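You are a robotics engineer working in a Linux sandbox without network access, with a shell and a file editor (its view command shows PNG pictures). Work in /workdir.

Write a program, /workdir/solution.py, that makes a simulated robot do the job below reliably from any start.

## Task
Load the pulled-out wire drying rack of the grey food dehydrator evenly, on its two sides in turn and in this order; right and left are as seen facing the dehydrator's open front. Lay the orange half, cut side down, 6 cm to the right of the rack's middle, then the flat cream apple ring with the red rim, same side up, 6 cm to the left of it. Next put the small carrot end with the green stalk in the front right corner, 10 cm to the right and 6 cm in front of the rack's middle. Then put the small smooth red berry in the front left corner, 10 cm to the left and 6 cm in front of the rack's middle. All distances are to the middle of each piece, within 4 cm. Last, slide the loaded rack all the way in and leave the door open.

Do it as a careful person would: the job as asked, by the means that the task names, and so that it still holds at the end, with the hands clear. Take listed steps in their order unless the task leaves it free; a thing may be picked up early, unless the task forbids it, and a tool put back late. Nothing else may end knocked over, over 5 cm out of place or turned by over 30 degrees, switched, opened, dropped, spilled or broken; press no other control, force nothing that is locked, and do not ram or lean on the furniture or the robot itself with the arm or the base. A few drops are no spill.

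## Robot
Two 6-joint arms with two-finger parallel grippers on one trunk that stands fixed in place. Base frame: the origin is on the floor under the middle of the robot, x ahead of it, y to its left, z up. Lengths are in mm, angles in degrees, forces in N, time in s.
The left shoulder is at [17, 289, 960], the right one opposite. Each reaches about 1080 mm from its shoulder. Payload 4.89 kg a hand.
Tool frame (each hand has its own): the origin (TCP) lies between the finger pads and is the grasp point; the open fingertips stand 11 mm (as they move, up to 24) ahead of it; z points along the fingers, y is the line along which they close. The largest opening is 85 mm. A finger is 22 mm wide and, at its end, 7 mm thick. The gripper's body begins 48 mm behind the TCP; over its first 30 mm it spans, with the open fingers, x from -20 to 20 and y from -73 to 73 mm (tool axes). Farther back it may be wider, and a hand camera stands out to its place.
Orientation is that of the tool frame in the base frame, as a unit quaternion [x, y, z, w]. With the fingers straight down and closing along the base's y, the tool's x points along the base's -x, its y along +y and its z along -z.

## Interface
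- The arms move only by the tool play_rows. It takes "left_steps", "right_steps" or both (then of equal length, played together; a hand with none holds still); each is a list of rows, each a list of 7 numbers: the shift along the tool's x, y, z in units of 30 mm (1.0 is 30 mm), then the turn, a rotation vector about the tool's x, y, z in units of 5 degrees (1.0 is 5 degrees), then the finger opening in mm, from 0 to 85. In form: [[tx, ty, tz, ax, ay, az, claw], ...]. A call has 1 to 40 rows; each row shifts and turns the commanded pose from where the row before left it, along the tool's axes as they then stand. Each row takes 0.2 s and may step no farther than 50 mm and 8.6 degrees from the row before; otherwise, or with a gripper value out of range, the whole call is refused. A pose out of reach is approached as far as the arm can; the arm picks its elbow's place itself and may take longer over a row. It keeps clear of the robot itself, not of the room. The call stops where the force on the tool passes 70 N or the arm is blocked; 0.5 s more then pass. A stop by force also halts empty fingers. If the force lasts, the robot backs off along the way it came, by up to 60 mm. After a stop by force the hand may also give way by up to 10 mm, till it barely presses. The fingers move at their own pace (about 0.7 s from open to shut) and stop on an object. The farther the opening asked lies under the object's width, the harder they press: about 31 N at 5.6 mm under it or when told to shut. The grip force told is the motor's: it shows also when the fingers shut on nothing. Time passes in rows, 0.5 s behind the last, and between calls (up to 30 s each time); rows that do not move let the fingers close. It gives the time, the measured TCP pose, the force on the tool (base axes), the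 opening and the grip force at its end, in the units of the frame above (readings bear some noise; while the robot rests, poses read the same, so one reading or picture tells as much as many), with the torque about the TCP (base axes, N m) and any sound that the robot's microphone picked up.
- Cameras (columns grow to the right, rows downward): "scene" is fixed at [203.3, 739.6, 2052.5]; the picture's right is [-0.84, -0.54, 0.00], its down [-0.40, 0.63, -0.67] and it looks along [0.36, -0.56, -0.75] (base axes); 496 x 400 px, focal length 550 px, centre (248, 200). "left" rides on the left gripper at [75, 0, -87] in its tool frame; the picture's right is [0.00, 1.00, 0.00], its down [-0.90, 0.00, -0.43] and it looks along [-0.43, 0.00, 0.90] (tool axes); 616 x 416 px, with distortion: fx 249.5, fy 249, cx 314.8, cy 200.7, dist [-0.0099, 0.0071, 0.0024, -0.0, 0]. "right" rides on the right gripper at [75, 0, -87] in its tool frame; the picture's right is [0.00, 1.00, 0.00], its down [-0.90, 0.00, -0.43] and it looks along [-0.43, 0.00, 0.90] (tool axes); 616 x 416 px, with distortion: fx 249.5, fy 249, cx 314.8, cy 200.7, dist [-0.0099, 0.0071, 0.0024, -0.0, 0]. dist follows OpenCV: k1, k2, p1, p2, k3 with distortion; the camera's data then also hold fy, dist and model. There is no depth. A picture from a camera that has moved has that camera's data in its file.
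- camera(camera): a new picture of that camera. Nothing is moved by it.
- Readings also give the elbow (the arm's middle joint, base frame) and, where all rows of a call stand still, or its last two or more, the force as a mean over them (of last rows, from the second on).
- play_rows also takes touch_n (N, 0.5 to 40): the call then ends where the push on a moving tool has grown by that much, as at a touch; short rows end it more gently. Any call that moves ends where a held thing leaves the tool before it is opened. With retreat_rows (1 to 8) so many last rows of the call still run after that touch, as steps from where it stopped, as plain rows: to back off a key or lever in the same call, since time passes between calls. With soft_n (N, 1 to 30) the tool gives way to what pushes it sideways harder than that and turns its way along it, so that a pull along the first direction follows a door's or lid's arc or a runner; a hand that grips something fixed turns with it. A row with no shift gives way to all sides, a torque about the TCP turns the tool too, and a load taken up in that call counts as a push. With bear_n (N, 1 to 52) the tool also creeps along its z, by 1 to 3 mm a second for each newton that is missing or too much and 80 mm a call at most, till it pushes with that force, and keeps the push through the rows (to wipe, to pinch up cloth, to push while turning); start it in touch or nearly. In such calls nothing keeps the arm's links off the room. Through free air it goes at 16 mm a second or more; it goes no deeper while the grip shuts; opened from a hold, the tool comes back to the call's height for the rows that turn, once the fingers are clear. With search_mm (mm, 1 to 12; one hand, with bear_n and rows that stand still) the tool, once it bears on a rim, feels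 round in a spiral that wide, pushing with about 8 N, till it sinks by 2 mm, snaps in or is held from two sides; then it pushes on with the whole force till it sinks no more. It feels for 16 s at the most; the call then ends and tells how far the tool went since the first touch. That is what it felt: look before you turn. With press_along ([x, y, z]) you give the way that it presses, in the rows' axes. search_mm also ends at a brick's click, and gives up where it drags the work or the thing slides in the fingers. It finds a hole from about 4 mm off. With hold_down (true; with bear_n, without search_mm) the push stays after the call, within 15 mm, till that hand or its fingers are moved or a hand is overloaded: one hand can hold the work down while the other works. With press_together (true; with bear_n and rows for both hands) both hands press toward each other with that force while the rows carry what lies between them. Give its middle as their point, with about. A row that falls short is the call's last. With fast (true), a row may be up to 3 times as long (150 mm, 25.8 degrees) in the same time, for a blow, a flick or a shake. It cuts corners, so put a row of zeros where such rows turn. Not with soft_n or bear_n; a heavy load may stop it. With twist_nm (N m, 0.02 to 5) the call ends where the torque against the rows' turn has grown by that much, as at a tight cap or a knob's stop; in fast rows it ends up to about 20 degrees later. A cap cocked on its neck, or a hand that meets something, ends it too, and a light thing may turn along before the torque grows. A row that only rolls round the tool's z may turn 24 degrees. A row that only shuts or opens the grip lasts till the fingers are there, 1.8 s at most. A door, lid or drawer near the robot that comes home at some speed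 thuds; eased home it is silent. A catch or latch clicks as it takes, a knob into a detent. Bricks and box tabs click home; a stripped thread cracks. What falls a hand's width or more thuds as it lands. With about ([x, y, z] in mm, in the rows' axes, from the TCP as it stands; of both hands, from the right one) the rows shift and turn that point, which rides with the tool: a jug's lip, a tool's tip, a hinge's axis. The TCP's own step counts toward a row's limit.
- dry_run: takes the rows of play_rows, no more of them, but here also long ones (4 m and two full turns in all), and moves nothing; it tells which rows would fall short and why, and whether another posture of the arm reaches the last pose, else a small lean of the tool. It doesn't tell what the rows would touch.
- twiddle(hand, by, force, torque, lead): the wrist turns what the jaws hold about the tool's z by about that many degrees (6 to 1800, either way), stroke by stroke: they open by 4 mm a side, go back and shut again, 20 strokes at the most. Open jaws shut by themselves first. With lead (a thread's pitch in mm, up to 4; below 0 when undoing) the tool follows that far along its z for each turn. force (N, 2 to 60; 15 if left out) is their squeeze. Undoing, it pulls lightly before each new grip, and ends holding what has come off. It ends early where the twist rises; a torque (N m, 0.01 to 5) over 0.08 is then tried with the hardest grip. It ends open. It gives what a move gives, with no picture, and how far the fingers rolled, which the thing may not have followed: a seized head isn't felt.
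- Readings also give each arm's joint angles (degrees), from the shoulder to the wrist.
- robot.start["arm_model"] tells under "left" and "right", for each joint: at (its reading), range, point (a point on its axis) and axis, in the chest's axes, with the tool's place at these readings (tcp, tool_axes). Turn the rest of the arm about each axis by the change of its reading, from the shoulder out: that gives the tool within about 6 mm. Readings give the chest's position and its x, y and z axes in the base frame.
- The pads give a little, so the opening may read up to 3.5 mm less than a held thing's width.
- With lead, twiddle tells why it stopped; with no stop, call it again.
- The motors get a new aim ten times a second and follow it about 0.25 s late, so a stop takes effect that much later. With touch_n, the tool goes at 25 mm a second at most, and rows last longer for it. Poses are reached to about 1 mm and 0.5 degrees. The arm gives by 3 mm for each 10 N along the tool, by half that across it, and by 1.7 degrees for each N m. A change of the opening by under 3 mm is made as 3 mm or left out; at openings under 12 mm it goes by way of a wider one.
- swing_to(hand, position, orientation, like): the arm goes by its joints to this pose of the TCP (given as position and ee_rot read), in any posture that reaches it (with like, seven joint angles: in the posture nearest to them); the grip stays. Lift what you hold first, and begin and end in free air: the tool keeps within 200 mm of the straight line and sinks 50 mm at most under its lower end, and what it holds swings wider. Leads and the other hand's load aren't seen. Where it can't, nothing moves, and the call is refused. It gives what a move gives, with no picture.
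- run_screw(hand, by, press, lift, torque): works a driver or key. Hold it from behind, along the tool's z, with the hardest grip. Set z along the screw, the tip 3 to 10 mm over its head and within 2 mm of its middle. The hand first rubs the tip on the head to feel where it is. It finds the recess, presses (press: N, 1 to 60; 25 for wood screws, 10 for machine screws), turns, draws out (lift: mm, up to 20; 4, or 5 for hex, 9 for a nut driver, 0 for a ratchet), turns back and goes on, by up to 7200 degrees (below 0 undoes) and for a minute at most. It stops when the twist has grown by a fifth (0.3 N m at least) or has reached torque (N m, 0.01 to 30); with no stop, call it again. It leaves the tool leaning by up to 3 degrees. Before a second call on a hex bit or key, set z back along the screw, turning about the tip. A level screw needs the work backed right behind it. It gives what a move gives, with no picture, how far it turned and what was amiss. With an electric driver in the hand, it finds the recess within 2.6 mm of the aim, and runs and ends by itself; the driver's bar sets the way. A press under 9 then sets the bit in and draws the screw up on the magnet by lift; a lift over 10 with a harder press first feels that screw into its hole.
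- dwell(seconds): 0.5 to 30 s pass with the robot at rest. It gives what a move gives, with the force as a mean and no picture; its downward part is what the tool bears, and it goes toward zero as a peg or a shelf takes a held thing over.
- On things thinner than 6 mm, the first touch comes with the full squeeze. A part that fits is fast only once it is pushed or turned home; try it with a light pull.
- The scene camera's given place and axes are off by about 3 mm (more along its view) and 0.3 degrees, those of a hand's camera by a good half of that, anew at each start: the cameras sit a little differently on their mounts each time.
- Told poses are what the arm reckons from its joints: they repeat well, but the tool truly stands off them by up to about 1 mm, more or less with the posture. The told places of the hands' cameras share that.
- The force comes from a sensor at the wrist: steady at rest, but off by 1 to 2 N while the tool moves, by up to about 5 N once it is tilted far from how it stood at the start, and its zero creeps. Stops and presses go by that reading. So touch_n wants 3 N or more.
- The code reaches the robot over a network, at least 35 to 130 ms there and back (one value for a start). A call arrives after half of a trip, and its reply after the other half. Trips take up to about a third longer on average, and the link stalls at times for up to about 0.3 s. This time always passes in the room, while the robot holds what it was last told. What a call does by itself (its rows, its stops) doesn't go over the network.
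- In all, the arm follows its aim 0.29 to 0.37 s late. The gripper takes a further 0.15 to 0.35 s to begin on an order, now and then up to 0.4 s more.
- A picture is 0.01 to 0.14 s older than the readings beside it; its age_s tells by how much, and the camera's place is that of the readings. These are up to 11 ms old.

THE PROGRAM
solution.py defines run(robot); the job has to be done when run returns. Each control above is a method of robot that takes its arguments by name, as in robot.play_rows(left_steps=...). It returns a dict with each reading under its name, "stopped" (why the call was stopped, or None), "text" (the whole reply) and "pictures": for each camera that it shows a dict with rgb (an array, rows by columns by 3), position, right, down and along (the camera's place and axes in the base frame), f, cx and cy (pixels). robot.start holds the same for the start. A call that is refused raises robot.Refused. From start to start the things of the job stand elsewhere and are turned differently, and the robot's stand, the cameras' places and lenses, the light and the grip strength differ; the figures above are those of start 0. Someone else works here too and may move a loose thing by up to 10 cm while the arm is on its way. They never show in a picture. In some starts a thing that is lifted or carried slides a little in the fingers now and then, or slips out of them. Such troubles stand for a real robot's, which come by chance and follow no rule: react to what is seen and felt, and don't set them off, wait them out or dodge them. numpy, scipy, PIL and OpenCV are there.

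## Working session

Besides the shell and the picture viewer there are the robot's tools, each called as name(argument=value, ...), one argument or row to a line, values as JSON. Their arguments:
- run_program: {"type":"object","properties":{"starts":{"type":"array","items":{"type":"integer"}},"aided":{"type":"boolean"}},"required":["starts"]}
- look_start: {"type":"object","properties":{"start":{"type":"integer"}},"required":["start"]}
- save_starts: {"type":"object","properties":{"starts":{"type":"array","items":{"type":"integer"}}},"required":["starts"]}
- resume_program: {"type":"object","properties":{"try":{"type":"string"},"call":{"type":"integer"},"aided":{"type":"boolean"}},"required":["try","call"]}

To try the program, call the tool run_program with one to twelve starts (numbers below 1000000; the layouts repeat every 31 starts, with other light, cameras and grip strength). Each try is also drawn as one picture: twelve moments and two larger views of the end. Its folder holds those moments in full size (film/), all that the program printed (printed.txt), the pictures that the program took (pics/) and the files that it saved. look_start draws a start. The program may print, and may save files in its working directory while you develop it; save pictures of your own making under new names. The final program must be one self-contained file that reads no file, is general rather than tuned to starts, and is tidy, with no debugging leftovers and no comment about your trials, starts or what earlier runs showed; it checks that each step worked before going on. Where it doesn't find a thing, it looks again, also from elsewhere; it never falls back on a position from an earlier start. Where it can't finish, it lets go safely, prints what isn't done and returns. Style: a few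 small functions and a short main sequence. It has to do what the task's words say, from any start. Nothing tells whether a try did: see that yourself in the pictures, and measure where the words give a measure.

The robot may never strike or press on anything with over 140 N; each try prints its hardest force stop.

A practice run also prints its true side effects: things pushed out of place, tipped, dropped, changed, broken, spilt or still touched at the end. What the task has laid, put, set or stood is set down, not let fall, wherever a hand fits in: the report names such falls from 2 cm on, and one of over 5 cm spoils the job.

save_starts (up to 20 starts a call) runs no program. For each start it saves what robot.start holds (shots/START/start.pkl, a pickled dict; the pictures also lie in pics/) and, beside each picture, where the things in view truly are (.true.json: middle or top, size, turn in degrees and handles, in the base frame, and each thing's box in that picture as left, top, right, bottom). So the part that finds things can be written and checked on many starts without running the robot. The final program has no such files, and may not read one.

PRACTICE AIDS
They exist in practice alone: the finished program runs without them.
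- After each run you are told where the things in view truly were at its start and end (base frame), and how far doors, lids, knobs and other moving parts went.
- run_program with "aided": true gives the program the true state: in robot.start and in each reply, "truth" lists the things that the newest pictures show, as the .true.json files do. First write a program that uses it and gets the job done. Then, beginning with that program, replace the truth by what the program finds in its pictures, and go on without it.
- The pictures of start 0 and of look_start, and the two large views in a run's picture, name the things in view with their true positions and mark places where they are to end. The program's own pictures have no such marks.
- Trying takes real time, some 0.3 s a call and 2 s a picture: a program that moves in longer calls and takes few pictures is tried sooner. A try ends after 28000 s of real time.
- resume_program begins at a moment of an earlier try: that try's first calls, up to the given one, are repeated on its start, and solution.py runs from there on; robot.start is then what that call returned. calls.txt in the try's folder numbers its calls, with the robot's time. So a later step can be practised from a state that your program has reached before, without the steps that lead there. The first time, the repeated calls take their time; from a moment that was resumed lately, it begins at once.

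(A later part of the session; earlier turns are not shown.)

run_program(
  starts=[26,27,28,30,64,65,66,67],
  aided=true,
)

```text
start 26: the program ran to its end; ended at 309 s after 174 calls; force stops 0; side effects: none; picture: runs/054_start26/film.png
truly, at the start (base frame, mm): orange half middle [944.0, -250.0, 932.0], turned -90.0 degrees; dehydrator middle rack top [750.0, 10.0, 1026.0], turned -90.0 degrees; apple ring middle [795.0, 338.0, 917.0], turned -2.0 degrees; carrot end middle [698.0, -323.0, 924.0], turned 2.0 degrees; frozen strawberry middle [654.0, 414.0, 927.0], turned 76.0 degrees; dehydrator middle tray middle [768.0, 10.0, 1024.0], slid to 170.0 (shut 0.0, open 170.0); dehydrator dial middle [792.0, -100.0, 1196.0], turned to 0.0 degrees (shut 0.0, open 180.0); dehydrator door middle [652.0, 233.0, 1041.0], turned to 115.0 degrees (shut 0.0, open 115.0)
truly, at the end (base frame, mm): orange half middle [922.0, -54.0, 1044.0], turned -91.0 degrees; apple ring middle [905.0, 66.0, 1029.0], turned 18.0 degrees; carrot end middle [859.0, -94.0, 1036.0], turned 12.0 degrees; frozen strawberry middle [858.0, 105.0, 1039.0], turned 69.0 degrees; dehydrator middle tray middle [938.0, 10.0, 1024.0], slid to 0.0 (shut 0.0, open 170.0); dehydrator door middle [652.0, 233.0, 1041.0], turned to 115.0 degrees (shut 0.0, open 115.0); dehydrator dial middle [792.0, -100.0, 1196.0], turned to 0.0 degrees (shut 0.0, open 180.0); dehydrator top tray middle [938.0, 10.0, 1094.0], slid to 0.0 (shut 0.0, open 170.0); dehydrator bottom tray middle [938.0, 10.0, 954.0], slid to 0.0 (shut 0.0, open 170.0); pot cabinet drawer middle [814.0, -70.0, 785.0], slid to 0.0 (shut 0.0, open 384.0); food dehydrator middle [956.0, 10.0, 1071.0],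 turned -90.0 degrees
truly, parts that move: dehydrator middle tray slides from 0 (shut) to 170 (open) mm: 170 at the start, -0 to 170 on the way, 0 at the end; dehydrator dial turns from 0 (shut) to 180 (open) degrees: 0 at the start, 0 to 0 on the way, 0 at the end; dehydrator door turns from 0 (shut) to 115 (open) degrees: 115 at the start, 115 to 115 on the way, 115 at the end; egg cooker lid turns from 0 (shut) to 100 (open) degrees: -0 at the start, -0 to -0 on the way, -0 at the end; egg cooker button slides from 0 (shut) to 3 (open) mm: -0 at the start, -0 to -0 on the way, -0 at the end; dehydrator top tray slides from 0 (shut) to 170 (open) mm: 0 at the start, 0 to 0 on the way, 0 at the end; dehydrator bottom tray slides from 0 (shut) to 170 (open) mm: 0 at the start, 0 to 0 on the way, 0 at the end; pot cabinet drawer slides from 0 (shut) to 384 (open) mm: 0 at the start, 0 to 0 on the way, 0 at the end
Site 0.51 [749.6   8.8   0.8]
Site 0.61 [747.2   6.3   0.5]

start 27: the program ran to its end; ended at 305 s after 156 calls; force stops 0; side effects: none; picture: runs/054_start27/film.png
truly, at the start (base frame, mm): orange half middle [878.0, -400.0, 932.0], turned -90.0 degrees; dehydrator middle rack top [750.0, -140.0, 1026.0], turned -90.0 degrees; apple ring middle [707.0, 152.0, 917.0], turned -102.0 degrees; carrot end middle [724.0, -463.0, 924.0], turned 13.0 degrees; frozen strawberry middle [638.0, 250.0, 927.0], turned -8.0 degrees; dehydrator middle tray middle [768.0, -140.0, 1024.0], slid to 170.0 (shut 0.0, open 170.0); dehydrator dial middle [792.0, -250.0, 1196.0], turned to 0.0 degrees (shut 0.0, open 180.0); dehydrator door middle [652.0, 83.0, 1041.0], turned to 115.0 degrees (shut 0.0, open 115.0)
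truly, at the end (base frame, mm): orange half middle [920.0, -202.0, 1044.0], turned -116.0 degrees; dehydrator middle rack top [920.0, -140.0, 1026.0], turned -90.0 degrees; apple ring middle [906.0, -82.0, 1029.0], turned -41.0 degrees; carrot end middle [859.0, -241.0, 1036.0], turned 13.0 degrees; frozen strawberry middle [855.0, -38.0, 1038.0], turned -15.0 degrees; dehydrator middle tray middle [938.0, -140.0, 1024.0], slid to 0.0 (shut 0.0, open 170.0); dehydrator door middle [652.0, 83.0, 1041.0], turned to 115.0 degrees (shut 0.0, open 115.0); dehydrator dial middle [792.0, -250.0, 1196.0], turned to 0.0 degrees (shut 0.0, open 180.0); dehydrator top tray middle [938.0, -140.0, 1094.0], slid to 0.0 (shut 0.0, open 170.0); dehydrator bottom tray middle [938.0, -140.0, 954.0], slid to 0.0 (shut 0.0, open 170.0); pot cabinet drawer middle [814.0, -220.0, 785.0], slid to 0.0 (shut 0.0, open 384.0); food dehydrator middle [956.0, -140.0, 1071.0], turned -90.0 degrees
truly, parts that move: dehydrator middle tray slides from 0 (shut) to 170 (open) mm: 170 at the start, -0 to 170 on the way, 0 at the end; dehydrator dial turns from 0 (shut) to 180 (open) degrees: 0 at the start, 0 to 0 on the way, 0 at the end; dehydrator door turns from 0 (shut) to 115 (open) degrees: 115 at the start, 115 to 115 on the way, 115 at the end; dehydrator top tray slides from 0 (shut) to 170 (open) mm: 0 at the start, 0 to 0 on the way, 0 at the end; egg cooker lid turns from 0 (shut) to 100 (open) degrees: -0 at the start, -0 to -0 on the way, -0 at the end; egg cooker button slides from 0 (shut) to 3 (open) mm: -0 at the start, -0 to -0 on the way, -0 at the end; dehydrator bottom tray slides from 0 (shut) to 170 (open) mm: 0 at the start, 0 to 0 on the way, 0 at the end; pot cabinet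 drawer slides from 0 (shut) to 384 (open) mm: 0 at the start, 0 to 0 on the way, 0 at the end
Site 0.45 [ 751.8 -148.3    0.4]
Site 0.66 [ 749.9 -142.4   -0.3]

start 28: the program ran to its end; ended at 339 s after 186 calls; force stops 0; side effects: none; picture: runs/054_start28/film.png
truly, at the start (base frame, mm): orange half middle [892.0, -300.0, 932.0], turned -90.0 degrees; dehydrator middle rack top [700.0, -40.0, 1026.0], turned -90.0 degrees; apple ring middle [842.0, 340.0, 917.0], turned -90.0 degrees; carrot end middle [684.0, -358.0, 924.0], turned -177.0 degrees; frozen strawberry middle [657.0, 606.0, 927.0], turned 98.0 degrees; dehydrator middle tray middle [718.0, -40.0, 1024.0], slid to 170.0 (shut 0.0, open 170.0); dehydrator door middle [602.0, 183.0, 1041.0], turned to 115.0 degrees (shut 0.0, open 115.0); dehydrator dial middle [742.0, -150.0, 1196.0], turned to 0.0 degrees (shut 0.0, open 180.0)
truly, at the end (base frame, mm): orange half middle [872.0, -96.0, 1044.0], turned -95.0 degrees; apple ring middle [856.0, 25.0, 1029.0], turned -50.0 degrees; carrot end middle [809.0, -136.0, 1036.0], turned -176.0 degrees; frozen strawberry middle [812.0, 58.0, 1038.0], turned 85.0 degrees; dehydrator middle tray middle [888.0, -40.0, 1024.0], slid to 0.0 (shut 0.0, open 170.0); dehydrator door middle [602.0, 183.0, 1041.0], turned to 115.0 degrees (shut 0.0, open 115.0); dehydrator dial middle [742.0, -150.0, 1196.0], turned to 0.0 degrees (shut 0.0, open 180.0); dehydrator top tray middle [888.0, -40.0, 1094.0], slid to 0.0 (shut 0.0, open 170.0); dehydrator bottom tray middle [888.0, -40.0, 954.0], slid to 0.0 (shut 0.0, open 170.0); pot cabinet drawer middle [764.0, -120.0, 785.0], slid to 0.0 (shut 0.0, open 384.0); food dehydrator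 middle [906.0, -40.0, 1071.0], turned -90.0 degrees
truly, parts that move: dehydrator middle tray slides from 0 (shut) to 170 (open) mm: 170 at the start, -0 to 170 on the way, 0 at the end; dehydrator door turns from 0 (shut) to 115 (open) degrees: 115 at the start, 115 to 115 on the way, 115 at the end; dehydrator dial turns from 0 (shut) to 180 (open) degrees: 0 at the start, 0 to 0 on the way, 0 at the end; egg cooker lid turns from 0 (shut) to 100 (open) degrees: -0 at the start, -0 to -0 on the way, -0 at the end; egg cooker button slides from 0 (shut) to 3 (open) mm: -0 at the start, -0 to -0 on the way, -0 at the end; dehydrator top tray slides from 0 (shut) to 170 (open) mm: 0 at the start, 0 to 0 on the way, 0 at the end; dehydrator bottom tray slides from 0 (shut) to 170 (open) mm: 0 at the start, 0 to 0 on the way, 0 at the end; pot cabinet drawer slides from 0 (shut) to 384 (open) mm: 0 at the start, 0 to 0 on the way, 0 at the end
Site 0.52 [705.6 -39.1   1.1]
Site 0.67 [697.2 -36.3  -0. ]

start 30: the program ran to its end; ended at 369 s after 203 calls; force stops 0; side effects: none; picture: runs/054_start30/film.png
truly, at the start (base frame, mm): orange half middle [761.0, -352.0, 932.0], turned 172.0 degrees; dehydrator middle rack top [800.0, -140.0, 1026.0], turned -90.0 degrees; apple ring middle [839.0, 294.0, 917.0], turned -179.0 degrees; carrot end middle [795.0, -470.0, 924.0], turned 77.0 degrees; frozen strawberry middle [697.0, 185.0, 927.0], turned 3.0 degrees; dehydrator middle tray middle [818.0, -140.0, 1024.0], slid to 170.0 (shut 0.0, open 170.0); dehydrator door middle [702.0, 83.0, 1041.0], turned to 115.0 degrees (shut 0.0, open 115.0)
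truly, at the end (base frame, mm): orange half middle [972.0, -202.0, 1044.0], turned 132.0 degrees; dehydrator middle rack top [970.0, -140.0, 1026.0], turned -90.0 degrees; apple ring middle [977.0, -83.0, 1029.0], turned 172.0 degrees; carrot end middle [911.0, -242.0, 1036.0], turned 112.0 degrees; frozen strawberry middle [908.0, -41.0, 1039.0], turned 64.0 degrees; dehydrator middle tray middle [988.0, -140.0, 1024.0], slid to 0.0 (shut 0.0, open 170.0); dehydrator door middle [702.0, 83.0, 1041.0], turned to 115.0 degrees (shut 0.0, open 115.0); dehydrator dial middle [842.0, -250.0, 1196.0], turned to 0.0 degrees (shut 0.0, open 180.0); dehydrator top tray middle [988.0, -140.0, 1094.0], slid to 0.0 (shut 0.0, open 170.0); dehydrator bottom tray middle [988.0, -140.0, 954.0], slid to 0.0 (shut 0.0, open 170.0); pot cabinet drawer middle [864.0, -220.0, 785.0], slid to 0.0 (shut 0.0, open 384.0); food dehydrator middle [1006.0, -140.0, 1071.0], turned -90.0 degrees
truly, parts that move: dehydrator middle tray slides from 0 (shut) to 170 (open) mm: 170 at the start, -0 to 170 on the way, 0 at the end; dehydrator door turns from 0 (shut) to 115 (open) degrees: 115 at the start, 115 to 115 on the way, 115 at the end; dehydrator dial turns from 0 (shut) to 180 (open) degrees: 0 at the start, 0 to 0 on the way, 0 at the end; egg cooker lid turns from 0 (shut) to 100 (open) degrees: -0 at the start, -0 to -0 on the way, -0 at the end; egg cooker button slides from 0 (shut) to 3 (open) mm: -0 at the start, -0 to -0 on the way, -0 at the end; pot cabinet drawer slides from 0 (shut) to 384 (open) mm: 0 at the start, 0 to 0 on the way, 0 at the end; dehydrator top tray slides from 0 (shut) to 170 (open) mm: 0 at the start, 0 to 0 on the way, 0 at the end; dehydrator bottom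 tray slides from 0 (shut) to 170 (open) mm: 0 at the start, 0 to 0 on the way, 0 at the end
Site 0.47 [ 801.  -142.8    0.2]
Site 0.58 [ 799.3 -141.6    0.2]

start 64: the program ran to its end; ended at 374 s after 210 calls; force stops 0; side effects: none; picture: runs/054_start64/film.png
truly, at the start (base frame, mm): orange half middle [854.0, -400.0, 932.0], turned -90.0 degrees; dehydrator middle rack top [700.0, -140.0, 1026.0], turned -90.0 degrees; apple ring middle [680.0, 130.0, 917.0], turned -176.0 degrees; carrot end middle [716.0, -458.0, 924.0], turned -145.0 degrees; frozen strawberry middle [680.0, 414.0, 927.0], turned -177.0 degrees; dehydrator middle tray middle [718.0, -140.0, 1024.0], slid to 170.0 (shut 0.0, open 170.0); dehydrator door middle [602.0, 83.0, 1041.0], turned to 115.0 degrees (shut 0.0, open 115.0); dehydrator dial middle [742.0, -250.0, 1196.0], turned to 0.0 degrees (shut 0.0, open 180.0)
truly, at the end (base frame, mm): orange half middle [871.0, -199.0, 1044.0], turned -110.0 degrees; apple ring middle [857.0, -80.0, 1029.0], turned -141.0 degrees; carrot end middle [811.0, -240.0, 1036.0], turned -155.0 degrees; frozen strawberry middle [811.0, -42.0, 1039.0], turned 175.0 degrees; dehydrator middle tray middle [888.0, -140.0, 1024.0], slid to 0.0 (shut 0.0, open 170.0); dehydrator door middle [602.0, 83.0, 1041.0], turned to 115.0 degrees (shut 0.0, open 115.0); dehydrator dial middle [742.0, -250.0, 1196.0], turned to 0.0 degrees (shut 0.0, open 180.0); dehydrator top tray middle [888.0, -140.0, 1094.0], slid to 0.0 (shut 0.0, open 170.0); dehydrator bottom tray middle [888.0, -140.0, 954.0], slid to 0.0 (shut 0.0, open 170.0); pot cabinet drawer middle [764.0, -220.0, 785.0], slid to 0.0 (shut 0.0, open 384.0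); food dehydrator middle [906.0, -140.0, 1071.0], turned -90.0 degrees
truly, parts that move: dehydrator middle tray slides from 0 (shut) to 170 (open) mm: 170 at the start, -0 to 170 on the way, 0 at the end; dehydrator door turns from 0 (shut) to 115 (open) degrees: 115 at the start, 115 to 115 on the way, 115 at the end; dehydrator dial turns from 0 (shut) to 180 (open) degrees: 0 at the start, 0 to 0 on the way, 0 at the end; dehydrator top tray slides from 0 (shut) to 170 (open) mm: 0 at the start, 0 to 0 on the way, 0 at the end; egg cooker lid turns from 0 (shut) to 100 (open) degrees: -0 at the start, -0 to -0 on the way, -0 at the end; egg cooker button slides from 0 (shut) to 3 (open) mm: -0 at the start, -0 to -0 on the way, -0 at the end; dehydrator bottom tray slides from 0 (shut) to 170 (open) mm: 0 at the start, 0 to 0 on the way, 0 at the end; pot cabinet drawer slides from 0 (shut) to 384 (open) mm: 0 at the start, 0 to 0 on the way, 0 at the end
Site 0.50 [ 695.3 -149.6   -0.5]
Site 0.62 [ 700.  -139.5   -0.1]
Trying the apple ring again: stopped in row 10 (left hand): the held thing left the tool; the commanded pose is now the measured one

start 65: the program ran to its end; ended at 452 s after 250 calls; force stops 0; side effects: none; picture: runs/054_start65/film.png
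truly, at the start (base frame, mm): orange half middle [668.0, -304.0, 932.0], turned 179.0 degrees; dehydrator middle rack top [750.0, -90.0, 1026.0], turned -90.0 degrees; apple ring middle [692.0, 449.0, 917.0], turned 82.0 degrees; carrot end middle [794.0, -400.0, 924.0], turned 6.0 degrees; frozen strawberry middle [788.0, 322.0, 927.0], turned -60.0 degrees; dehydrator middle tray middle [768.0, -90.0, 1024.0], slid to 170.0 (shut 0.0, open 170.0); dehydrator door middle [652.0, 133.0, 1041.0], turned to 115.0 degrees (shut 0.0, open 115.0); dehydrator dial middle [792.0, -200.0, 1196.0], turned to 0.0 degrees (shut 0.0, open 180.0)
truly, at the end (base frame, mm): orange half middle [922.0, -152.0, 1044.0], turned 132.0 degrees; dehydrator middle rack top [920.0, -90.0, 1026.0], turned -90.0 degrees; apple ring middle [901.0, -31.0, 1029.0], turned 63.0 degrees; carrot end middle [860.0, -191.0, 1036.0], turned 5.0 degrees; frozen strawberry middle [857.0, 10.0, 1039.0], turned -70.0 degrees; dehydrator middle tray middle [938.0, -90.0, 1024.0], slid to 0.0 (shut 0.0, open 170.0); dehydrator door middle [652.0, 133.0, 1041.0], turned to 115.0 degrees (shut 0.0, open 115.0); dehydrator dial middle [792.0, -200.0, 1196.0], turned to 0.0 degrees (shut 0.0, open 180.0); dehydrator top tray middle [938.0, -90.0, 1094.0], slid to 0.0 (shut 0.0, open 170.0); dehydrator bottom tray middle [938.0, -90.0, 954.0], slid to 0.0 (shut 0.0, open 170.0); pot cabinet drawer middle [814.0, -170.0, 785.0], slid to 0.0 (shut 0.0, open 384.0); food dehydrator middle [956.0, -90.0, 1071.0], turned -90.0 degrees
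truly, parts that move: dehydrator middle tray slides from 0 (shut) to 170 (open) mm: 170 at the start, -0 to 170 on the way, 0 at the end; dehydrator door turns from 0 (shut) to 115 (open) degrees: 115 at the start, 115 to 115 on the way, 115 at the end; dehydrator dial turns from 0 (shut) to 180 (open) degrees: 0 at the start, 0 to 0 on the way, 0 at the end; pot cabinet drawer slides from 0 (shut) to 384 (open) mm: 0 at the start, 0 to 0 on the way, 0 at the end; dehydrator top tray slides from 0 (shut) to 170 (open) mm: 0 at the start, 0 to 0 on the way, 0 at the end; dehydrator bottom tray slides from 0 (shut) to 170 (open) mm: 0 at the start, 0 to 0 on the way, 0 at the end; dehydrator fan turns from 0 (shut) to 360 (open) degrees: -0 at the start, -0 to -0 on the way, 0 at the end; egg cooker button slides from 0 (shut) to 3 (open) mm: -0 at the start, -0 to -0 on the way, -0 at the end
Site 0.58 [752.1 -98.1   0.4]
Site 0.65 [748.3 -91.5   0.2]
Trying the orange half again: stopped in row 16 (right hand): the held thing left the tool; the commanded pose is now the measured one

start 66: the program ran to its end; ended at 337 s after 191 calls; force stops 0; side effects: none; picture: runs/054_start66/film.png
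truly, at the start (base frame, mm): orange half middle [711.0, -367.0, 932.0], turned 92.0 degrees; dehydrator middle rack top [700.0, -40.0, 1026.0], turned -90.0 degrees; apple ring middle [740.0, 476.0, 917.0], turned 81.0 degrees; carrot end middle [659.0, -298.0, 924.0], turned 94.0 degrees; frozen strawberry middle [597.0, 555.0, 927.0], turned -64.0 degrees; dehydrator middle tray middle [718.0, -40.0, 1024.0], slid to 170.0 (shut 0.0, open 170.0); dehydrator door middle [602.0, 183.0, 1041.0], turned to 115.0 degrees (shut 0.0, open 115.0); dehydrator dial middle [742.0, -150.0, 1196.0], turned to 0.0 degrees (shut 0.0, open 180.0)
truly, at the end (base frame, mm): orange half middle [873.0, -98.0, 1044.0], turned 68.0 degrees; apple ring middle [860.0, 22.0, 1029.0], turned 96.0 degrees; carrot end middle [809.0, -138.0, 1036.0], turned 104.0 degrees; frozen strawberry middle [816.0, 58.0, 1039.0], turned -72.0 degrees; dehydrator middle tray middle [888.0, -40.0, 1024.0], slid to 0.0 (shut 0.0, open 170.0); dehydrator door middle [602.0, 183.0, 1041.0], turned to 115.0 degrees (shut 0.0, open 115.0); dehydrator dial middle [742.0, -150.0, 1196.0], turned to 0.0 degrees (shut 0.0, open 180.0); dehydrator top tray middle [888.0, -40.0, 1094.0], slid to 0.0 (shut 0.0, open 170.0); dehydrator bottom tray middle [888.0, -40.0, 954.0], slid to 0.0 (shut 0.0, open 170.0); pot cabinet drawer middle [764.0, -120.0, 785.0], slid to 0.0 (shut 0.0, open 384.0); food dehydrator middle [906.0, -40.0, 1071.0], turned -90.0 degrees
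truly, parts that move: dehydrator middle tray slides from 0 (shut) to 170 (open) mm: 170 at the start, -0 to 170 on the way, 0 at the end; dehydrator door turns from 0 (shut) to 115 (open) degrees: 115 at the start, 115 to 115 on the way, 115 at the end; dehydrator dial turns from 0 (shut) to 180 (open) degrees: 0 at the start, 0 to 0 on the way, 0 at the end; dehydrator top tray slides from 0 (shut) to 170 (open) mm: 0 at the start, 0 to 0 on the way, 0 at the end; pot cabinet drawer slides from 0 (shut) to 384 (open) mm: 0 at the start, 0 to 0 on the way, 0 at the end; dehydrator bottom tray slides from 0 (shut) to 170 (open) mm: 0 at the start, 0 to 0 on the way, 0 at the end; dehydrator fan turns from 0 (shut) to 360 (open) degrees: -0 at the start, -0 to -0 on the way, 0 at the end; egg cooker button slides from 0 (shut) to 3 (open) mm: -0 at the start, -0 to -0 on the way, -0 at the end
Site 0.53 [698.9 -44.    0.5]
Site 0.58 [700.5 -37.8  -0.5]
Trying the orange half again: it is not where it was

start 67: the program ran to its end; ended at 370 s after 209 calls; force stops 0; side effects: none; picture: runs/054_start67/film.png
truly, at the start (base frame, mm): orange half middle [1021.0, -200.0, 932.0], turned -90.0 degrees; dehydrator middle rack top [800.0, 60.0, 1026.0], turned -90.0 degrees; apple ring middle [971.0, 440.0, 917.0], turned -90.0 degrees; carrot end middle [760.0, -286.0, 924.0], turned -127.0 degrees; frozen strawberry middle [676.0, 560.0, 927.0], turned -110.0 degrees; dehydrator middle tray middle [818.0, 60.0, 1024.0], slid to 170.0 (shut 0.0, open 170.0)
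truly, at the end (base frame, mm): orange half middle [971.0, 1.0, 1044.0], turned -81.0 degrees; apple ring middle [972.0, 119.0, 1029.0], turned -45.0 degrees; carrot end middle [911.0, -43.0, 1036.0], turned -117.0 degrees; frozen strawberry middle [914.0, 159.0, 1039.0], turned -122.0 degrees; dehydrator middle tray middle [988.0, 60.0, 1024.0], slid to 0.0 (shut 0.0, open 170.0); dehydrator door middle [702.0, 283.0, 1041.0], turned to 115.0 degrees (shut 0.0, open 115.0); dehydrator dial middle [842.0, -50.0, 1196.0], turned to 0.0 degrees (shut 0.0, open 180.0); dehydrator top tray middle [988.0, 60.0, 1094.0], slid to 0.0 (shut 0.0, open 170.0); dehydrator bottom tray middle [988.0, 60.0, 954.0], slid to 0.0 (shut 0.0, open 170.0); pot cabinet drawer middle [864.0, -20.0, 785.0], slid to 0.0 (shut 0.0, open 384.0); food dehydrator middle [1006.0, 60.0, 1071.0], turned -90.0 degrees
truly, parts that move: dehydrator middle tray slides from 0 (shut) to 170 (open) mm: 170 at the start, -0 to 170 on the way, 0 at the end; dehydrator dial turns from 0 (shut) to 180 (open) degrees: 0 at the start, 0 to 0 on the way, 0 at the end; dehydrator door turns from 0 (shut) to 115 (open) degrees: 115 at the start, 115 to 115 on the way, 115 at the end; egg cooker lid turns from 0 (shut) to 100 (open) degrees: -0 at the start, -0 to -0 on the way, -0 at the end; egg cooker button slides from 0 (shut) to 3 (open) mm: -0 at the start, -0 to -0 on the way, -0 at the end; dehydrator top tray slides from 0 (shut) to 170 (open) mm: 0 at the start, 0 to 0 on the way, 0 at the end; dehydrator bottom tray slides from 0 (shut) to 170 (open) mm: 0 at the start, 0 to 0 on the way, 0 at the end; pot cabinet drawer slides from 0 (shut) to 384 (open) mm: 0 at the start, 0 to 0 on the way, 0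 at the end
Site 0.59 [806.3  57.    1.1]
Site 0.65 [803.3  59.6  -0. ]
Trying the orange half again: it is not where it was
Trying the orange half again: it is not where it was
```

```bash
cd /workdir/dev && ls && cat build.sh && wc -l p*.py && cat p0_head.py p1_geom.py p2_cell.py
```

```text
build.sh
common.py
crop.py
data.py
deep.py
dent.py
ed.py
explore_lib.py
falls.py
lg.py
lib.py
mont.py
p0_head.py
p1_geom.py
p2_cell.py
p3_plan.py
p4_see.py
p4a_site.py
p5_steps.py
r_food.py
rect.py
routes.py
squash.py
t1.py
t2.py
t3.py
t4.py
t5.py
t_all.py
t_cal.py
t_col.py
t_deep.py
t_fine.py
t_food.py
t_hand.py
t_route.py
t_route2.py
t_site.py
t_sl.py
t_thr.py
table.py
v_berry.py
v_case.py
v_fit.py
v_food.py
v_site.py
x_aided.py
x_aided0.py
x_dev.py
x_exp.py
x_grip.py
x_log.py
x_min.py
x_steps1.py
#!/bin/bash
cd /workdir/dev
if [ "$1" = final ]; then cat p0_head.py p1_geom.py p2_cell.py p3_plan.py p4_see.py p5_steps.py > ../solution.py
else cat p0_head.py p1_geom.py p2_cell.py p3_plan.py p4_see.py p5_steps.py x_log.py x_dev.py $2 > ../solution.py; fi
python -c "import ast;ast.parse(open('/workdir/solution.py').read())"; wc -l ../solution.py
   42 p0_head.py
  145 p1_geom.py
  112 p2_cell.py
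  174 p3_plan.py
  150 p4_see.py
   87 p4a_site.py
  235 p5_steps.py
  945 total
"""Load the dehydrator's pulled-out rack with four pieces of food and slide it in.

Places are given in the work frame: its origin is on the floor under the middle of the pulled-out
rack, x points into the dehydrator, y to the left and z up. A pose is (x, y, z, yaw, lean, tilt);
with all angles 0 the fingers point down and close along y, and tilt swings them forward.
"""
from collections import namedtuple
from contextlib import suppress
from functools import partial
from itertools import combinations, product

import cv2
import numpy as np
from scipy.ndimage import map_coordinates
from scipy.spatial.transform import Rotation

COUNTER, RACK = 914.0, 1026.0
SURFACES = {COUNTER: ((-155, -395), (450, 1100)), RACK: ((-100, -145), (180, 145))}      # least and most x, y
LOOKOUTS = np.array([(50, -270, COUNTER), (-30, 0, RACK), (30, 430, COUNTER), (-40, 190, COUNTER), (250, -270, COUNTER), (0, 800, COUNTER)])
HANDLE_FACE, HANDLE_TOP, RACK_TRAVEL = -102.0, 1035.0, 170.0
HOVER, DEEPEST_GRIP, ATTEMPTS = 90.0, 65.0, 12
SIDES = {"left": 1, "right": -1}
DOWN, UP = np.diag([-1.0, 1.0, -1.0]), np.array([0.0, 0.0, 1.0])

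CAMERA, SIGHT = np.array([75.0, 0.0, -87.0]), np.array([-0.34, 0.0, 0.94])   # in the tool frame

# outline: (radius, height) pairs; hue: range of its skin's colour, 0 for red and 1 for yellow;
# opening: of the fingers on the way in; gap: fingertips above the support; stiff: dislike of a tilted grip;
# closings: range of the openings tried for the grip; squeeze: grip force that is enough (N)
Piece = namedtuple("Piece", "name goal outline hue opening gap stiff closings squeeze")
ORANGE = Piece("orange half", (0, -60), ((36, 0), (34.5, 10), (30, 20), (22, 28.5), (10, 34.6)), (0.5, 1), 85, 1.0, 1.0, (67.4, 51, -3.1), 5.0)
RING = Piece("apple ring", (0, 60), ((33.3, 0), (33.3, 6)), (-1, 0.42), 85, 0.5, 2.0, (67, 58, -0.7), 1.5)
CARROT = Piece("carrot end", (-60, -100), ((14, 0), (13, 14), (4, 20)), (0.25, 0.7), 56, 2.0, 1.0, (28.7, 19, -3.1), 3.0)
BERRY = Piece("berry", (-60, 100), ((6, 0), (12.5, 6), (14.5, 14), (12.5, 22), (6, 27)), (0.25, 0.62), 56, 3.0, 1.0, (30, 23.5, -0.4), 0.8)
PIECES = (ORANGE, RING, CARROT, BERRY)
NOTHING = Piece("nothing", None, ((0.5, 0),), None, 1, 0.0, 1.0, None, None)       # what shut fingers hold


class Trouble(Exception):
    """A step could not be done."""


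# ---------------------------------------------------------------- the arms and the room

def block(x, y, z, yaw=0.0, rounding=0.0):
    """An upright block from its ranges, turned about its middle and grown by `rounding` in plan."""
    return [np.mean(x), np.mean(y), np.ptp(x) / 2, np.ptp(y) / 2, np.radians(yaw), rounding, *z]


RACK_BLOCKS = [block((-92, 180), (-140, 140), (1020, RACK)), block((HANDLE_FACE, -84), (-41, 41), (1022, HANDLE_TOP))]
KITCHEN = [
    block((-148, 480), (-390, 3000), (0, COUNTER)),
    block((465, 900), (-3000, 3000), (0, 2500)),                    # wall
    block((150, 480), (-420, 3000), (1450, 2500)),                  # wall cabinets
    block((53, 480), (-1300, -402), (0, 2500)),                     # pantry
    block((22, 60), (-830, -720), (950, 1140)),                     # its knobs
    block((-160, 480), (-2300, -1300), (0, 2500)),                  # fridge
    block((50, 362), (-161, -141), (COUNTER, 1230)),                # dehydrator: right wall,
    block((50, 362), (141, 161), (COUNTER, 1230)),                  # left wall,
    block((50, 362), (-161, 161), (1158, 1230)),                    # head,
    block((76, 362), (-161, 161), (1090, 1230)),                    # top rack,
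    block((66, 86), (-41, 41), (1092, 1106)),                       # its handle
    block((50, 362), (-161, 161), (COUNTER, 1020)),                 # and lower part
    block((24, 52), (-127, -93), (1178, 1214)),                     # its dial
    block((-257, 65), (211, 233), (COUNTER, 1170), yaw=-25),        # its door, which swings at a touch
    block((-220, -220), (304, 304), (1026, 1062), rounding=20),     # the door's knob
    block((250, 480), (235, 300), (COUNTER, 1050), rounding=55),    # things kept at the back
    block((195, 215), (600, 600), (COUNTER, 1060), rounding=105),   # egg cooker
    block((82, 130), (555, 650), (COUNTER, 1005)),                  # its handle and button
    block((70, 480), (790, 1400), (COUNTER, 1080)),                 # things farther along
]


def radius(piece):
    return max(piece.outline)[0]


def height(piece):
    return piece.outline[-1][1]


def unit(vectors):
    return vectors / np.linalg.norm(vectors, axis=-1, keepdims=True)


def dot(a, b):
    return np.sum(a * b, axis=-1)


def wrap(degrees):
    return (degrees + 180) % 360 - 180


def yaw_matrix(degrees):
    return Rotation.from_euler("z", degrees, degrees=True).as_matrix()


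def tool_axes(poses):
    turns = Rotation.from_euler("ZXY", poses[..., 3:].reshape(-1, 3) * [1, 1, -1], degrees=True)
    return turns.as_matrix().reshape(*poses.shape[:-1], 3, 3) @ DOWN


def shifted(pose, by):
    return pose + np.concatenate([by, np.zeros_like(by)], axis=-1)


def tip_reach(opening):
    """How far the fingertips stand ahead of the TCP; they advance as the fingers close."""
    return 11 + 0.94 * (np.sqrt(57.15 ** 2 - (opening / 2 - 4.9) ** 2) - 43)


def hand_balls(opening):
    """Balls (x, y, z, radius) in the tool frame that cover the hand; the first four are the pads."""
    half, tip = opening / 2, tip_reach(opening)
    fingers = [(half + 5, tip - 8, 11), (half + 7, tip - 26, 12), (half + 14, tip - 54, 20), (half / 5 + 44, -84, 20)]
    return np.array([(0, sign * y, z, r) for y, z, r in fingers for sign in (1, -1)]
                    + [(0, 0, -76, 30), (0, 0, -118, 42), (-38, 0, -96, 24), (-38, 0, -116, 22), (83, 0, -99, 24),
                       (56, 0, -118, 12), (0, 0, -155, 43), (0, 0, -195, 46), (0, 0, -250, 47)])


def arm_balls(side, shoulder, facing, poses):
    """Balls over the links from the wrist back, the degrees left to the joints' limits, and the arm's heading."""
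    sign, axes = SIDES[side], tool_axes(poses)
    wrist3 = poses[:, :3] - 242 * axes[..., 2]
    out = wrist3 - shoulder
    heading = np.arctan2(out[:, 1], out[:, 0]) + sign * np.arcsin(134 / np.hypot(*out.T[:2]).clip(135))
    ahead = np.stack([np.cos(heading), np.sin(heading), 0 * heading], axis=-1)
    inward = sign * np.cross(ahead, UP)
    link = unit(sign * np.cross(inward, axes[..., 2]))
    wrist2 = wrist3 - 100 * link
    wrist1 = wrist2 - 127 * inward
    far, high = dot(wrist1 - shoulder, ahead), wrist1[:, 2] - shoulder[2]
    span = np.hypot(far, high)
    rise = np.arctan2(high, far) + np.arccos(((span ** 2 + 425 ** 2 - 392 ** 2) / (850 * span)).clip(-1, 1))
    bend = np.arccos(((span ** 2 - 425 ** 2 - 392 ** 2) / (850 * 392)).clip(-1, 1))
    elbow = shoulder + 425 * (np.cos(rise)[:, None] * ahead + np.sin(rise)[:, None] * UP)
    joints = np.degrees([heading, np.pi / 2 - rise, bend, np.pi / 2 - rise + bend + np.arctan2(link[:, 2], dot(link, ahead)),
                         np.arccos(dot(axes[..., 2], inward)), np.arctan2(dot(axes[..., 1], link), -dot(axes[..., 0], link))]).T
    joints[:, 0] = wrap(joints[:, 0] - facing)
    room = np.minimum(joints - [-168, -93, 8, -64, 15, -173], [168, 110, 160, 271, 165, 173] - joints).min(axis=1)
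    capsules = [(wrist2 + 50 * link, wrist2 - 10 * link, 49, 2), (wrist2 - 20 * inward, wrist1, 61, 3),
                (wrist1, elbow, 63, 10), (elbow + 20 * inward, elbow + 140 * inward, 66, 2),
                (elbow + 138 * inward, shoulder + 138 * inward, 68, 6)]
    balls = [np.c_[a + (b - a) * t, np.full(len(poses), r)] for a, b, r, n in capsules for t in np.linspace(0, 1, n)]
    return np.stack(balls, axis=1), room - (span - 817).clip(0), np.degrees(heading)


def block_gaps(balls, blocks):
    """Distance from each ball to each block, negative where they overlap."""
    x, y, z, size = np.moveaxis(balls.astype(np.float32), -1, 0)[..., None]
    mid_x, mid_y, half_x, half_y, yaw, rounding, low, top = np.array(blocks, np.float32).T

    def outside(a, b):
        return np.sqrt(a.clip(0) ** 2 + b.clip(0) ** 2) + np.maximum(a, b).clip(None, 0)

    x, y = x - mid_x, y - mid_y
    plan = outside(abs(x * np.cos(yaw) + y * np.sin(yaw)) - half_x, abs(y * np.cos(yaw) - x * np.sin(yaw)) - half_y)
    return outside(plan - rounding, np.maximum(low - z, z - top)) - size


def ball_gaps(balls, others):
    """Least distance between two sets of balls."""
    a, b = balls.astype(np.float32)[..., :, None, :], others.astype(np.float32)[..., None, :, :]
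    apart = np.sqrt(sum((a[..., i] - b[..., i]) ** 2 for i in range(3)))
    return (apart - a[..., 3] - b[..., 3]).min(axis=(-1, -2))


def hidden(spot, eyes, margin):
    """Whether the line from a spot to each eye comes within a margin of anything in the kitchen."""
    line = spot + (eyes - spot)[..., None, :] * np.linspace(0, 1, 50)[:, None]
    return block_gaps(np.concatenate([line, np.full_like(line[..., :1], margin)], axis=-1), KITCHEN).min(axis=(-1, -2)) < 0


def risk(clearance):
    """Cost of passing something closely: 1 at a touch, fading within a few centimetres."""
    return np.exp(-clearance.clip(0) / 10) - clearance.clip(None, 0) / 10


def between(waypoints, step):
    """Poses along straight lines through the waypoints, at most `step` mm and step / 5 degrees apart."""
    poses = [waypoints[0]]
    for a, b in zip(waypoints, waypoints[1:]):
        count = int(max(np.linalg.norm((b - a)[:3]), 5 * abs(b - a)[3:].sum()) / step) + 1
        poses += list(np.linspace(a, b, count + 1)[1:])
    return np.array(poses)


class Cell:
    """The robot and what is known of its surroundings."""

    def __init__(self, robot):
        self.robot, self.reading = robot, robot.start
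        self.site = np.zeros(3)                     # x, y and yaw of the work frame in the base frame
        self.grip = dict.fromkeys(SIDES, 85.0)      # opening asked of each hand
        self.load = []                              # balls in the tool frame round the piece in the hand
        self.places = {}                            # middle of each piece's foot, while it is known
        self.traces = {}                            # where each piece was last seen or held
        self.tried = []                             # poses at which a piece was to be taken or set down
        self.rack = RACK_BLOCKS
        self.parks = {}                             # the pose at which each arm is out of the way
        self.busy = None                            # the arm that is at work; the other one is parked
        self.random = np.random.default_rng(0)

    def from_base(self, point):
        return (np.asarray(point, float) - [*self.site[:2], 0]) @ yaw_matrix(self.site[2])

    def shoulder(self, side):
        return self.from_base([60, 420 * SIDES[side], self.reading["chest position"][2]])

    def unwound(self, side, poses):
        """The same poses, each yaw within half a turn of the arm's heading, as the last joint has it."""
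        flat = poses.reshape(-1, 6)
        heading = arm_balls(side, self.shoulder(side), -self.site[2], flat)[2]
        return np.c_[flat[:, :3], heading + wrap(flat[:, 3] - heading), flat[:, 4:]].reshape(poses.shape)

    def pose(self, side):
        axes = yaw_matrix(-self.site[2]) @ Rotation.from_quat(self.reading[side + "_ee_rot"]).as_matrix()
        angles = Rotation.from_matrix(axes @ DOWN).as_euler("ZXY", degrees=True) * [1, 1, -1]
        return self.unwound(side, np.r_[self.from_base(self.reading[side + "_position"]), angles])

    def opening(self, side):
        return self.reading[side + "_opening"]

    def balls(self, side, poses, opening):
        """Balls over the load, the hand and the arm at these poses, and the room left to the joints."""
        hand = np.array([*self.load, *hand_balls(opening)] if side == self.busy else hand_balls(opening))
        middles = poses[:, None, :3] + hand[:, :3] @ tool_axes(poses).transpose(0, 2, 1)
        hand = np.concatenate([middles, np.tile(hand[:, 3:], (len(poses), 1, 1))], axis=-1)
        return hand, *arm_balls(side, self.shoulder(side), -self.site[2], poses)[:2]

    def clearance(self, side, poses, opening=None, support=0.0, target=None, parked=False, skim=1.0):
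        """Least gap at each pose between this arm and all else, with the other arm where it is or once `parked`.

        The pads and their load may touch what is no higher than `support`; their gaps to the counter,
        the rack and the food count `skim` times.
        """
        x, y, _ = self.from_base([0, 0, 0])
        blocks = KITCHEN + self.rack + [block((x - 165, x + 165), (y - 555, y + 555), (0, 800), -self.site[2])]
        blocks += [block((x, x), (y, y), (z, z + height(piece)), rounding=radius(piece))
                   for piece, (x, y, z) in self.places.items() if piece != target]
        blocks += [block((x, x), (y, y), (0, z + 65), rounding=70) for x, y, z in map(self.shoulder, SIDES)]
        flat = poses.reshape(-1, 6)
        hand, arm, room = self.balls(side, flat, opening or self.opening(side))
        moving = np.concatenate([hand, arm], axis=1)
        gaps = block_gaps(moving[:, :-6], blocks)
        tips, tops = gaps[:, :len(self.load) + 4], np.array(blocks)[:, 7]
        tips[..., tops <= HANDLE_TOP] *= skim
        tips[..., tops <= support] = np.inf
        least = np.min([gaps.min(axis=(1, 2)), 3 * room, ball_gaps(hand[:, :-3], arm[:, 6:])], axis=0)
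        beside = self.parks.get(other(side)) if parked else self.pose(other(side))
        if beside is not None:
            still = np.concatenate(self.balls(other(side), beside[None], 85)[:2], axis=1)
            least = np.minimum(least, ball_gaps(moving[:, 4:], still[:, 4:]) - 35)
        return least.reshape(poses.shape[:-1])

    def rows(self, side, poses):
        """The rows that lead from each pose to the next, as a call's argument."""
        axes = tool_axes(poses)
        shifts = np.einsum("nji,nj->ni", axes[:-1], np.diff(poses[:, :3], axis=0)) / 30
        turns = Rotation.from_matrix(axes[:-1].transpose(0, 2, 1) @ axes[1:]).as_rotvec(degrees=True) / 5
        return {side + "_steps": np.c_[shifts, turns, np.full(len(shifts), self.grip[side])].tolist()}

    def can_follow(self, side, waypoints):
        poses = between([self.pose(side), *waypoints], 80)
        return f"{side} hand would fall short" not in self.robot.dry_run(**self.rows(side, poses[:41]))

    def play(self, side, waypoints, step, **options):
        """Move along straight lines through the waypoints, `step` mm a row; tells why it stopped, if it did."""
        poses = between([self.pose(side), *waypoints], step)
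        for first in range(0, len(poses) - 1, 40):
            part = poses[first:first + 41]
            self.reading = self.robot.play_rows(**self.rows(side, part), **options)
            if self.reading["stopped"]:
                return self.reading["stopped"]
            miss = self.pose(side) - part[-1]
            if np.linalg.norm(miss[:3]) > 15 or abs(wrap(miss[3:])).max() > 5:
                raise Trouble(f"the {side} arm fell short")
        return None

    def set_grip(self, side, opening):
        self.grip[side] = float(opening)
        self.reading = self.robot.play_rows(**{side + "_steps": [[0] * 6 + [self.grip[side]]] * 4})

    def grip_force(self, side):
        """The grip force once the fingers have settled."""
        forces = []
        for _ in range(3):
            self.reading = self.robot.dwell(seconds=0.5)
            forces.append(self.reading[side + "_gripper_force"])
        return np.median(forces)

    def picture(self, camera):
        return self.robot.camera(camera=camera)["pictures"][camera]


def other(side):
    return "left" if side == "right" else "right"
```

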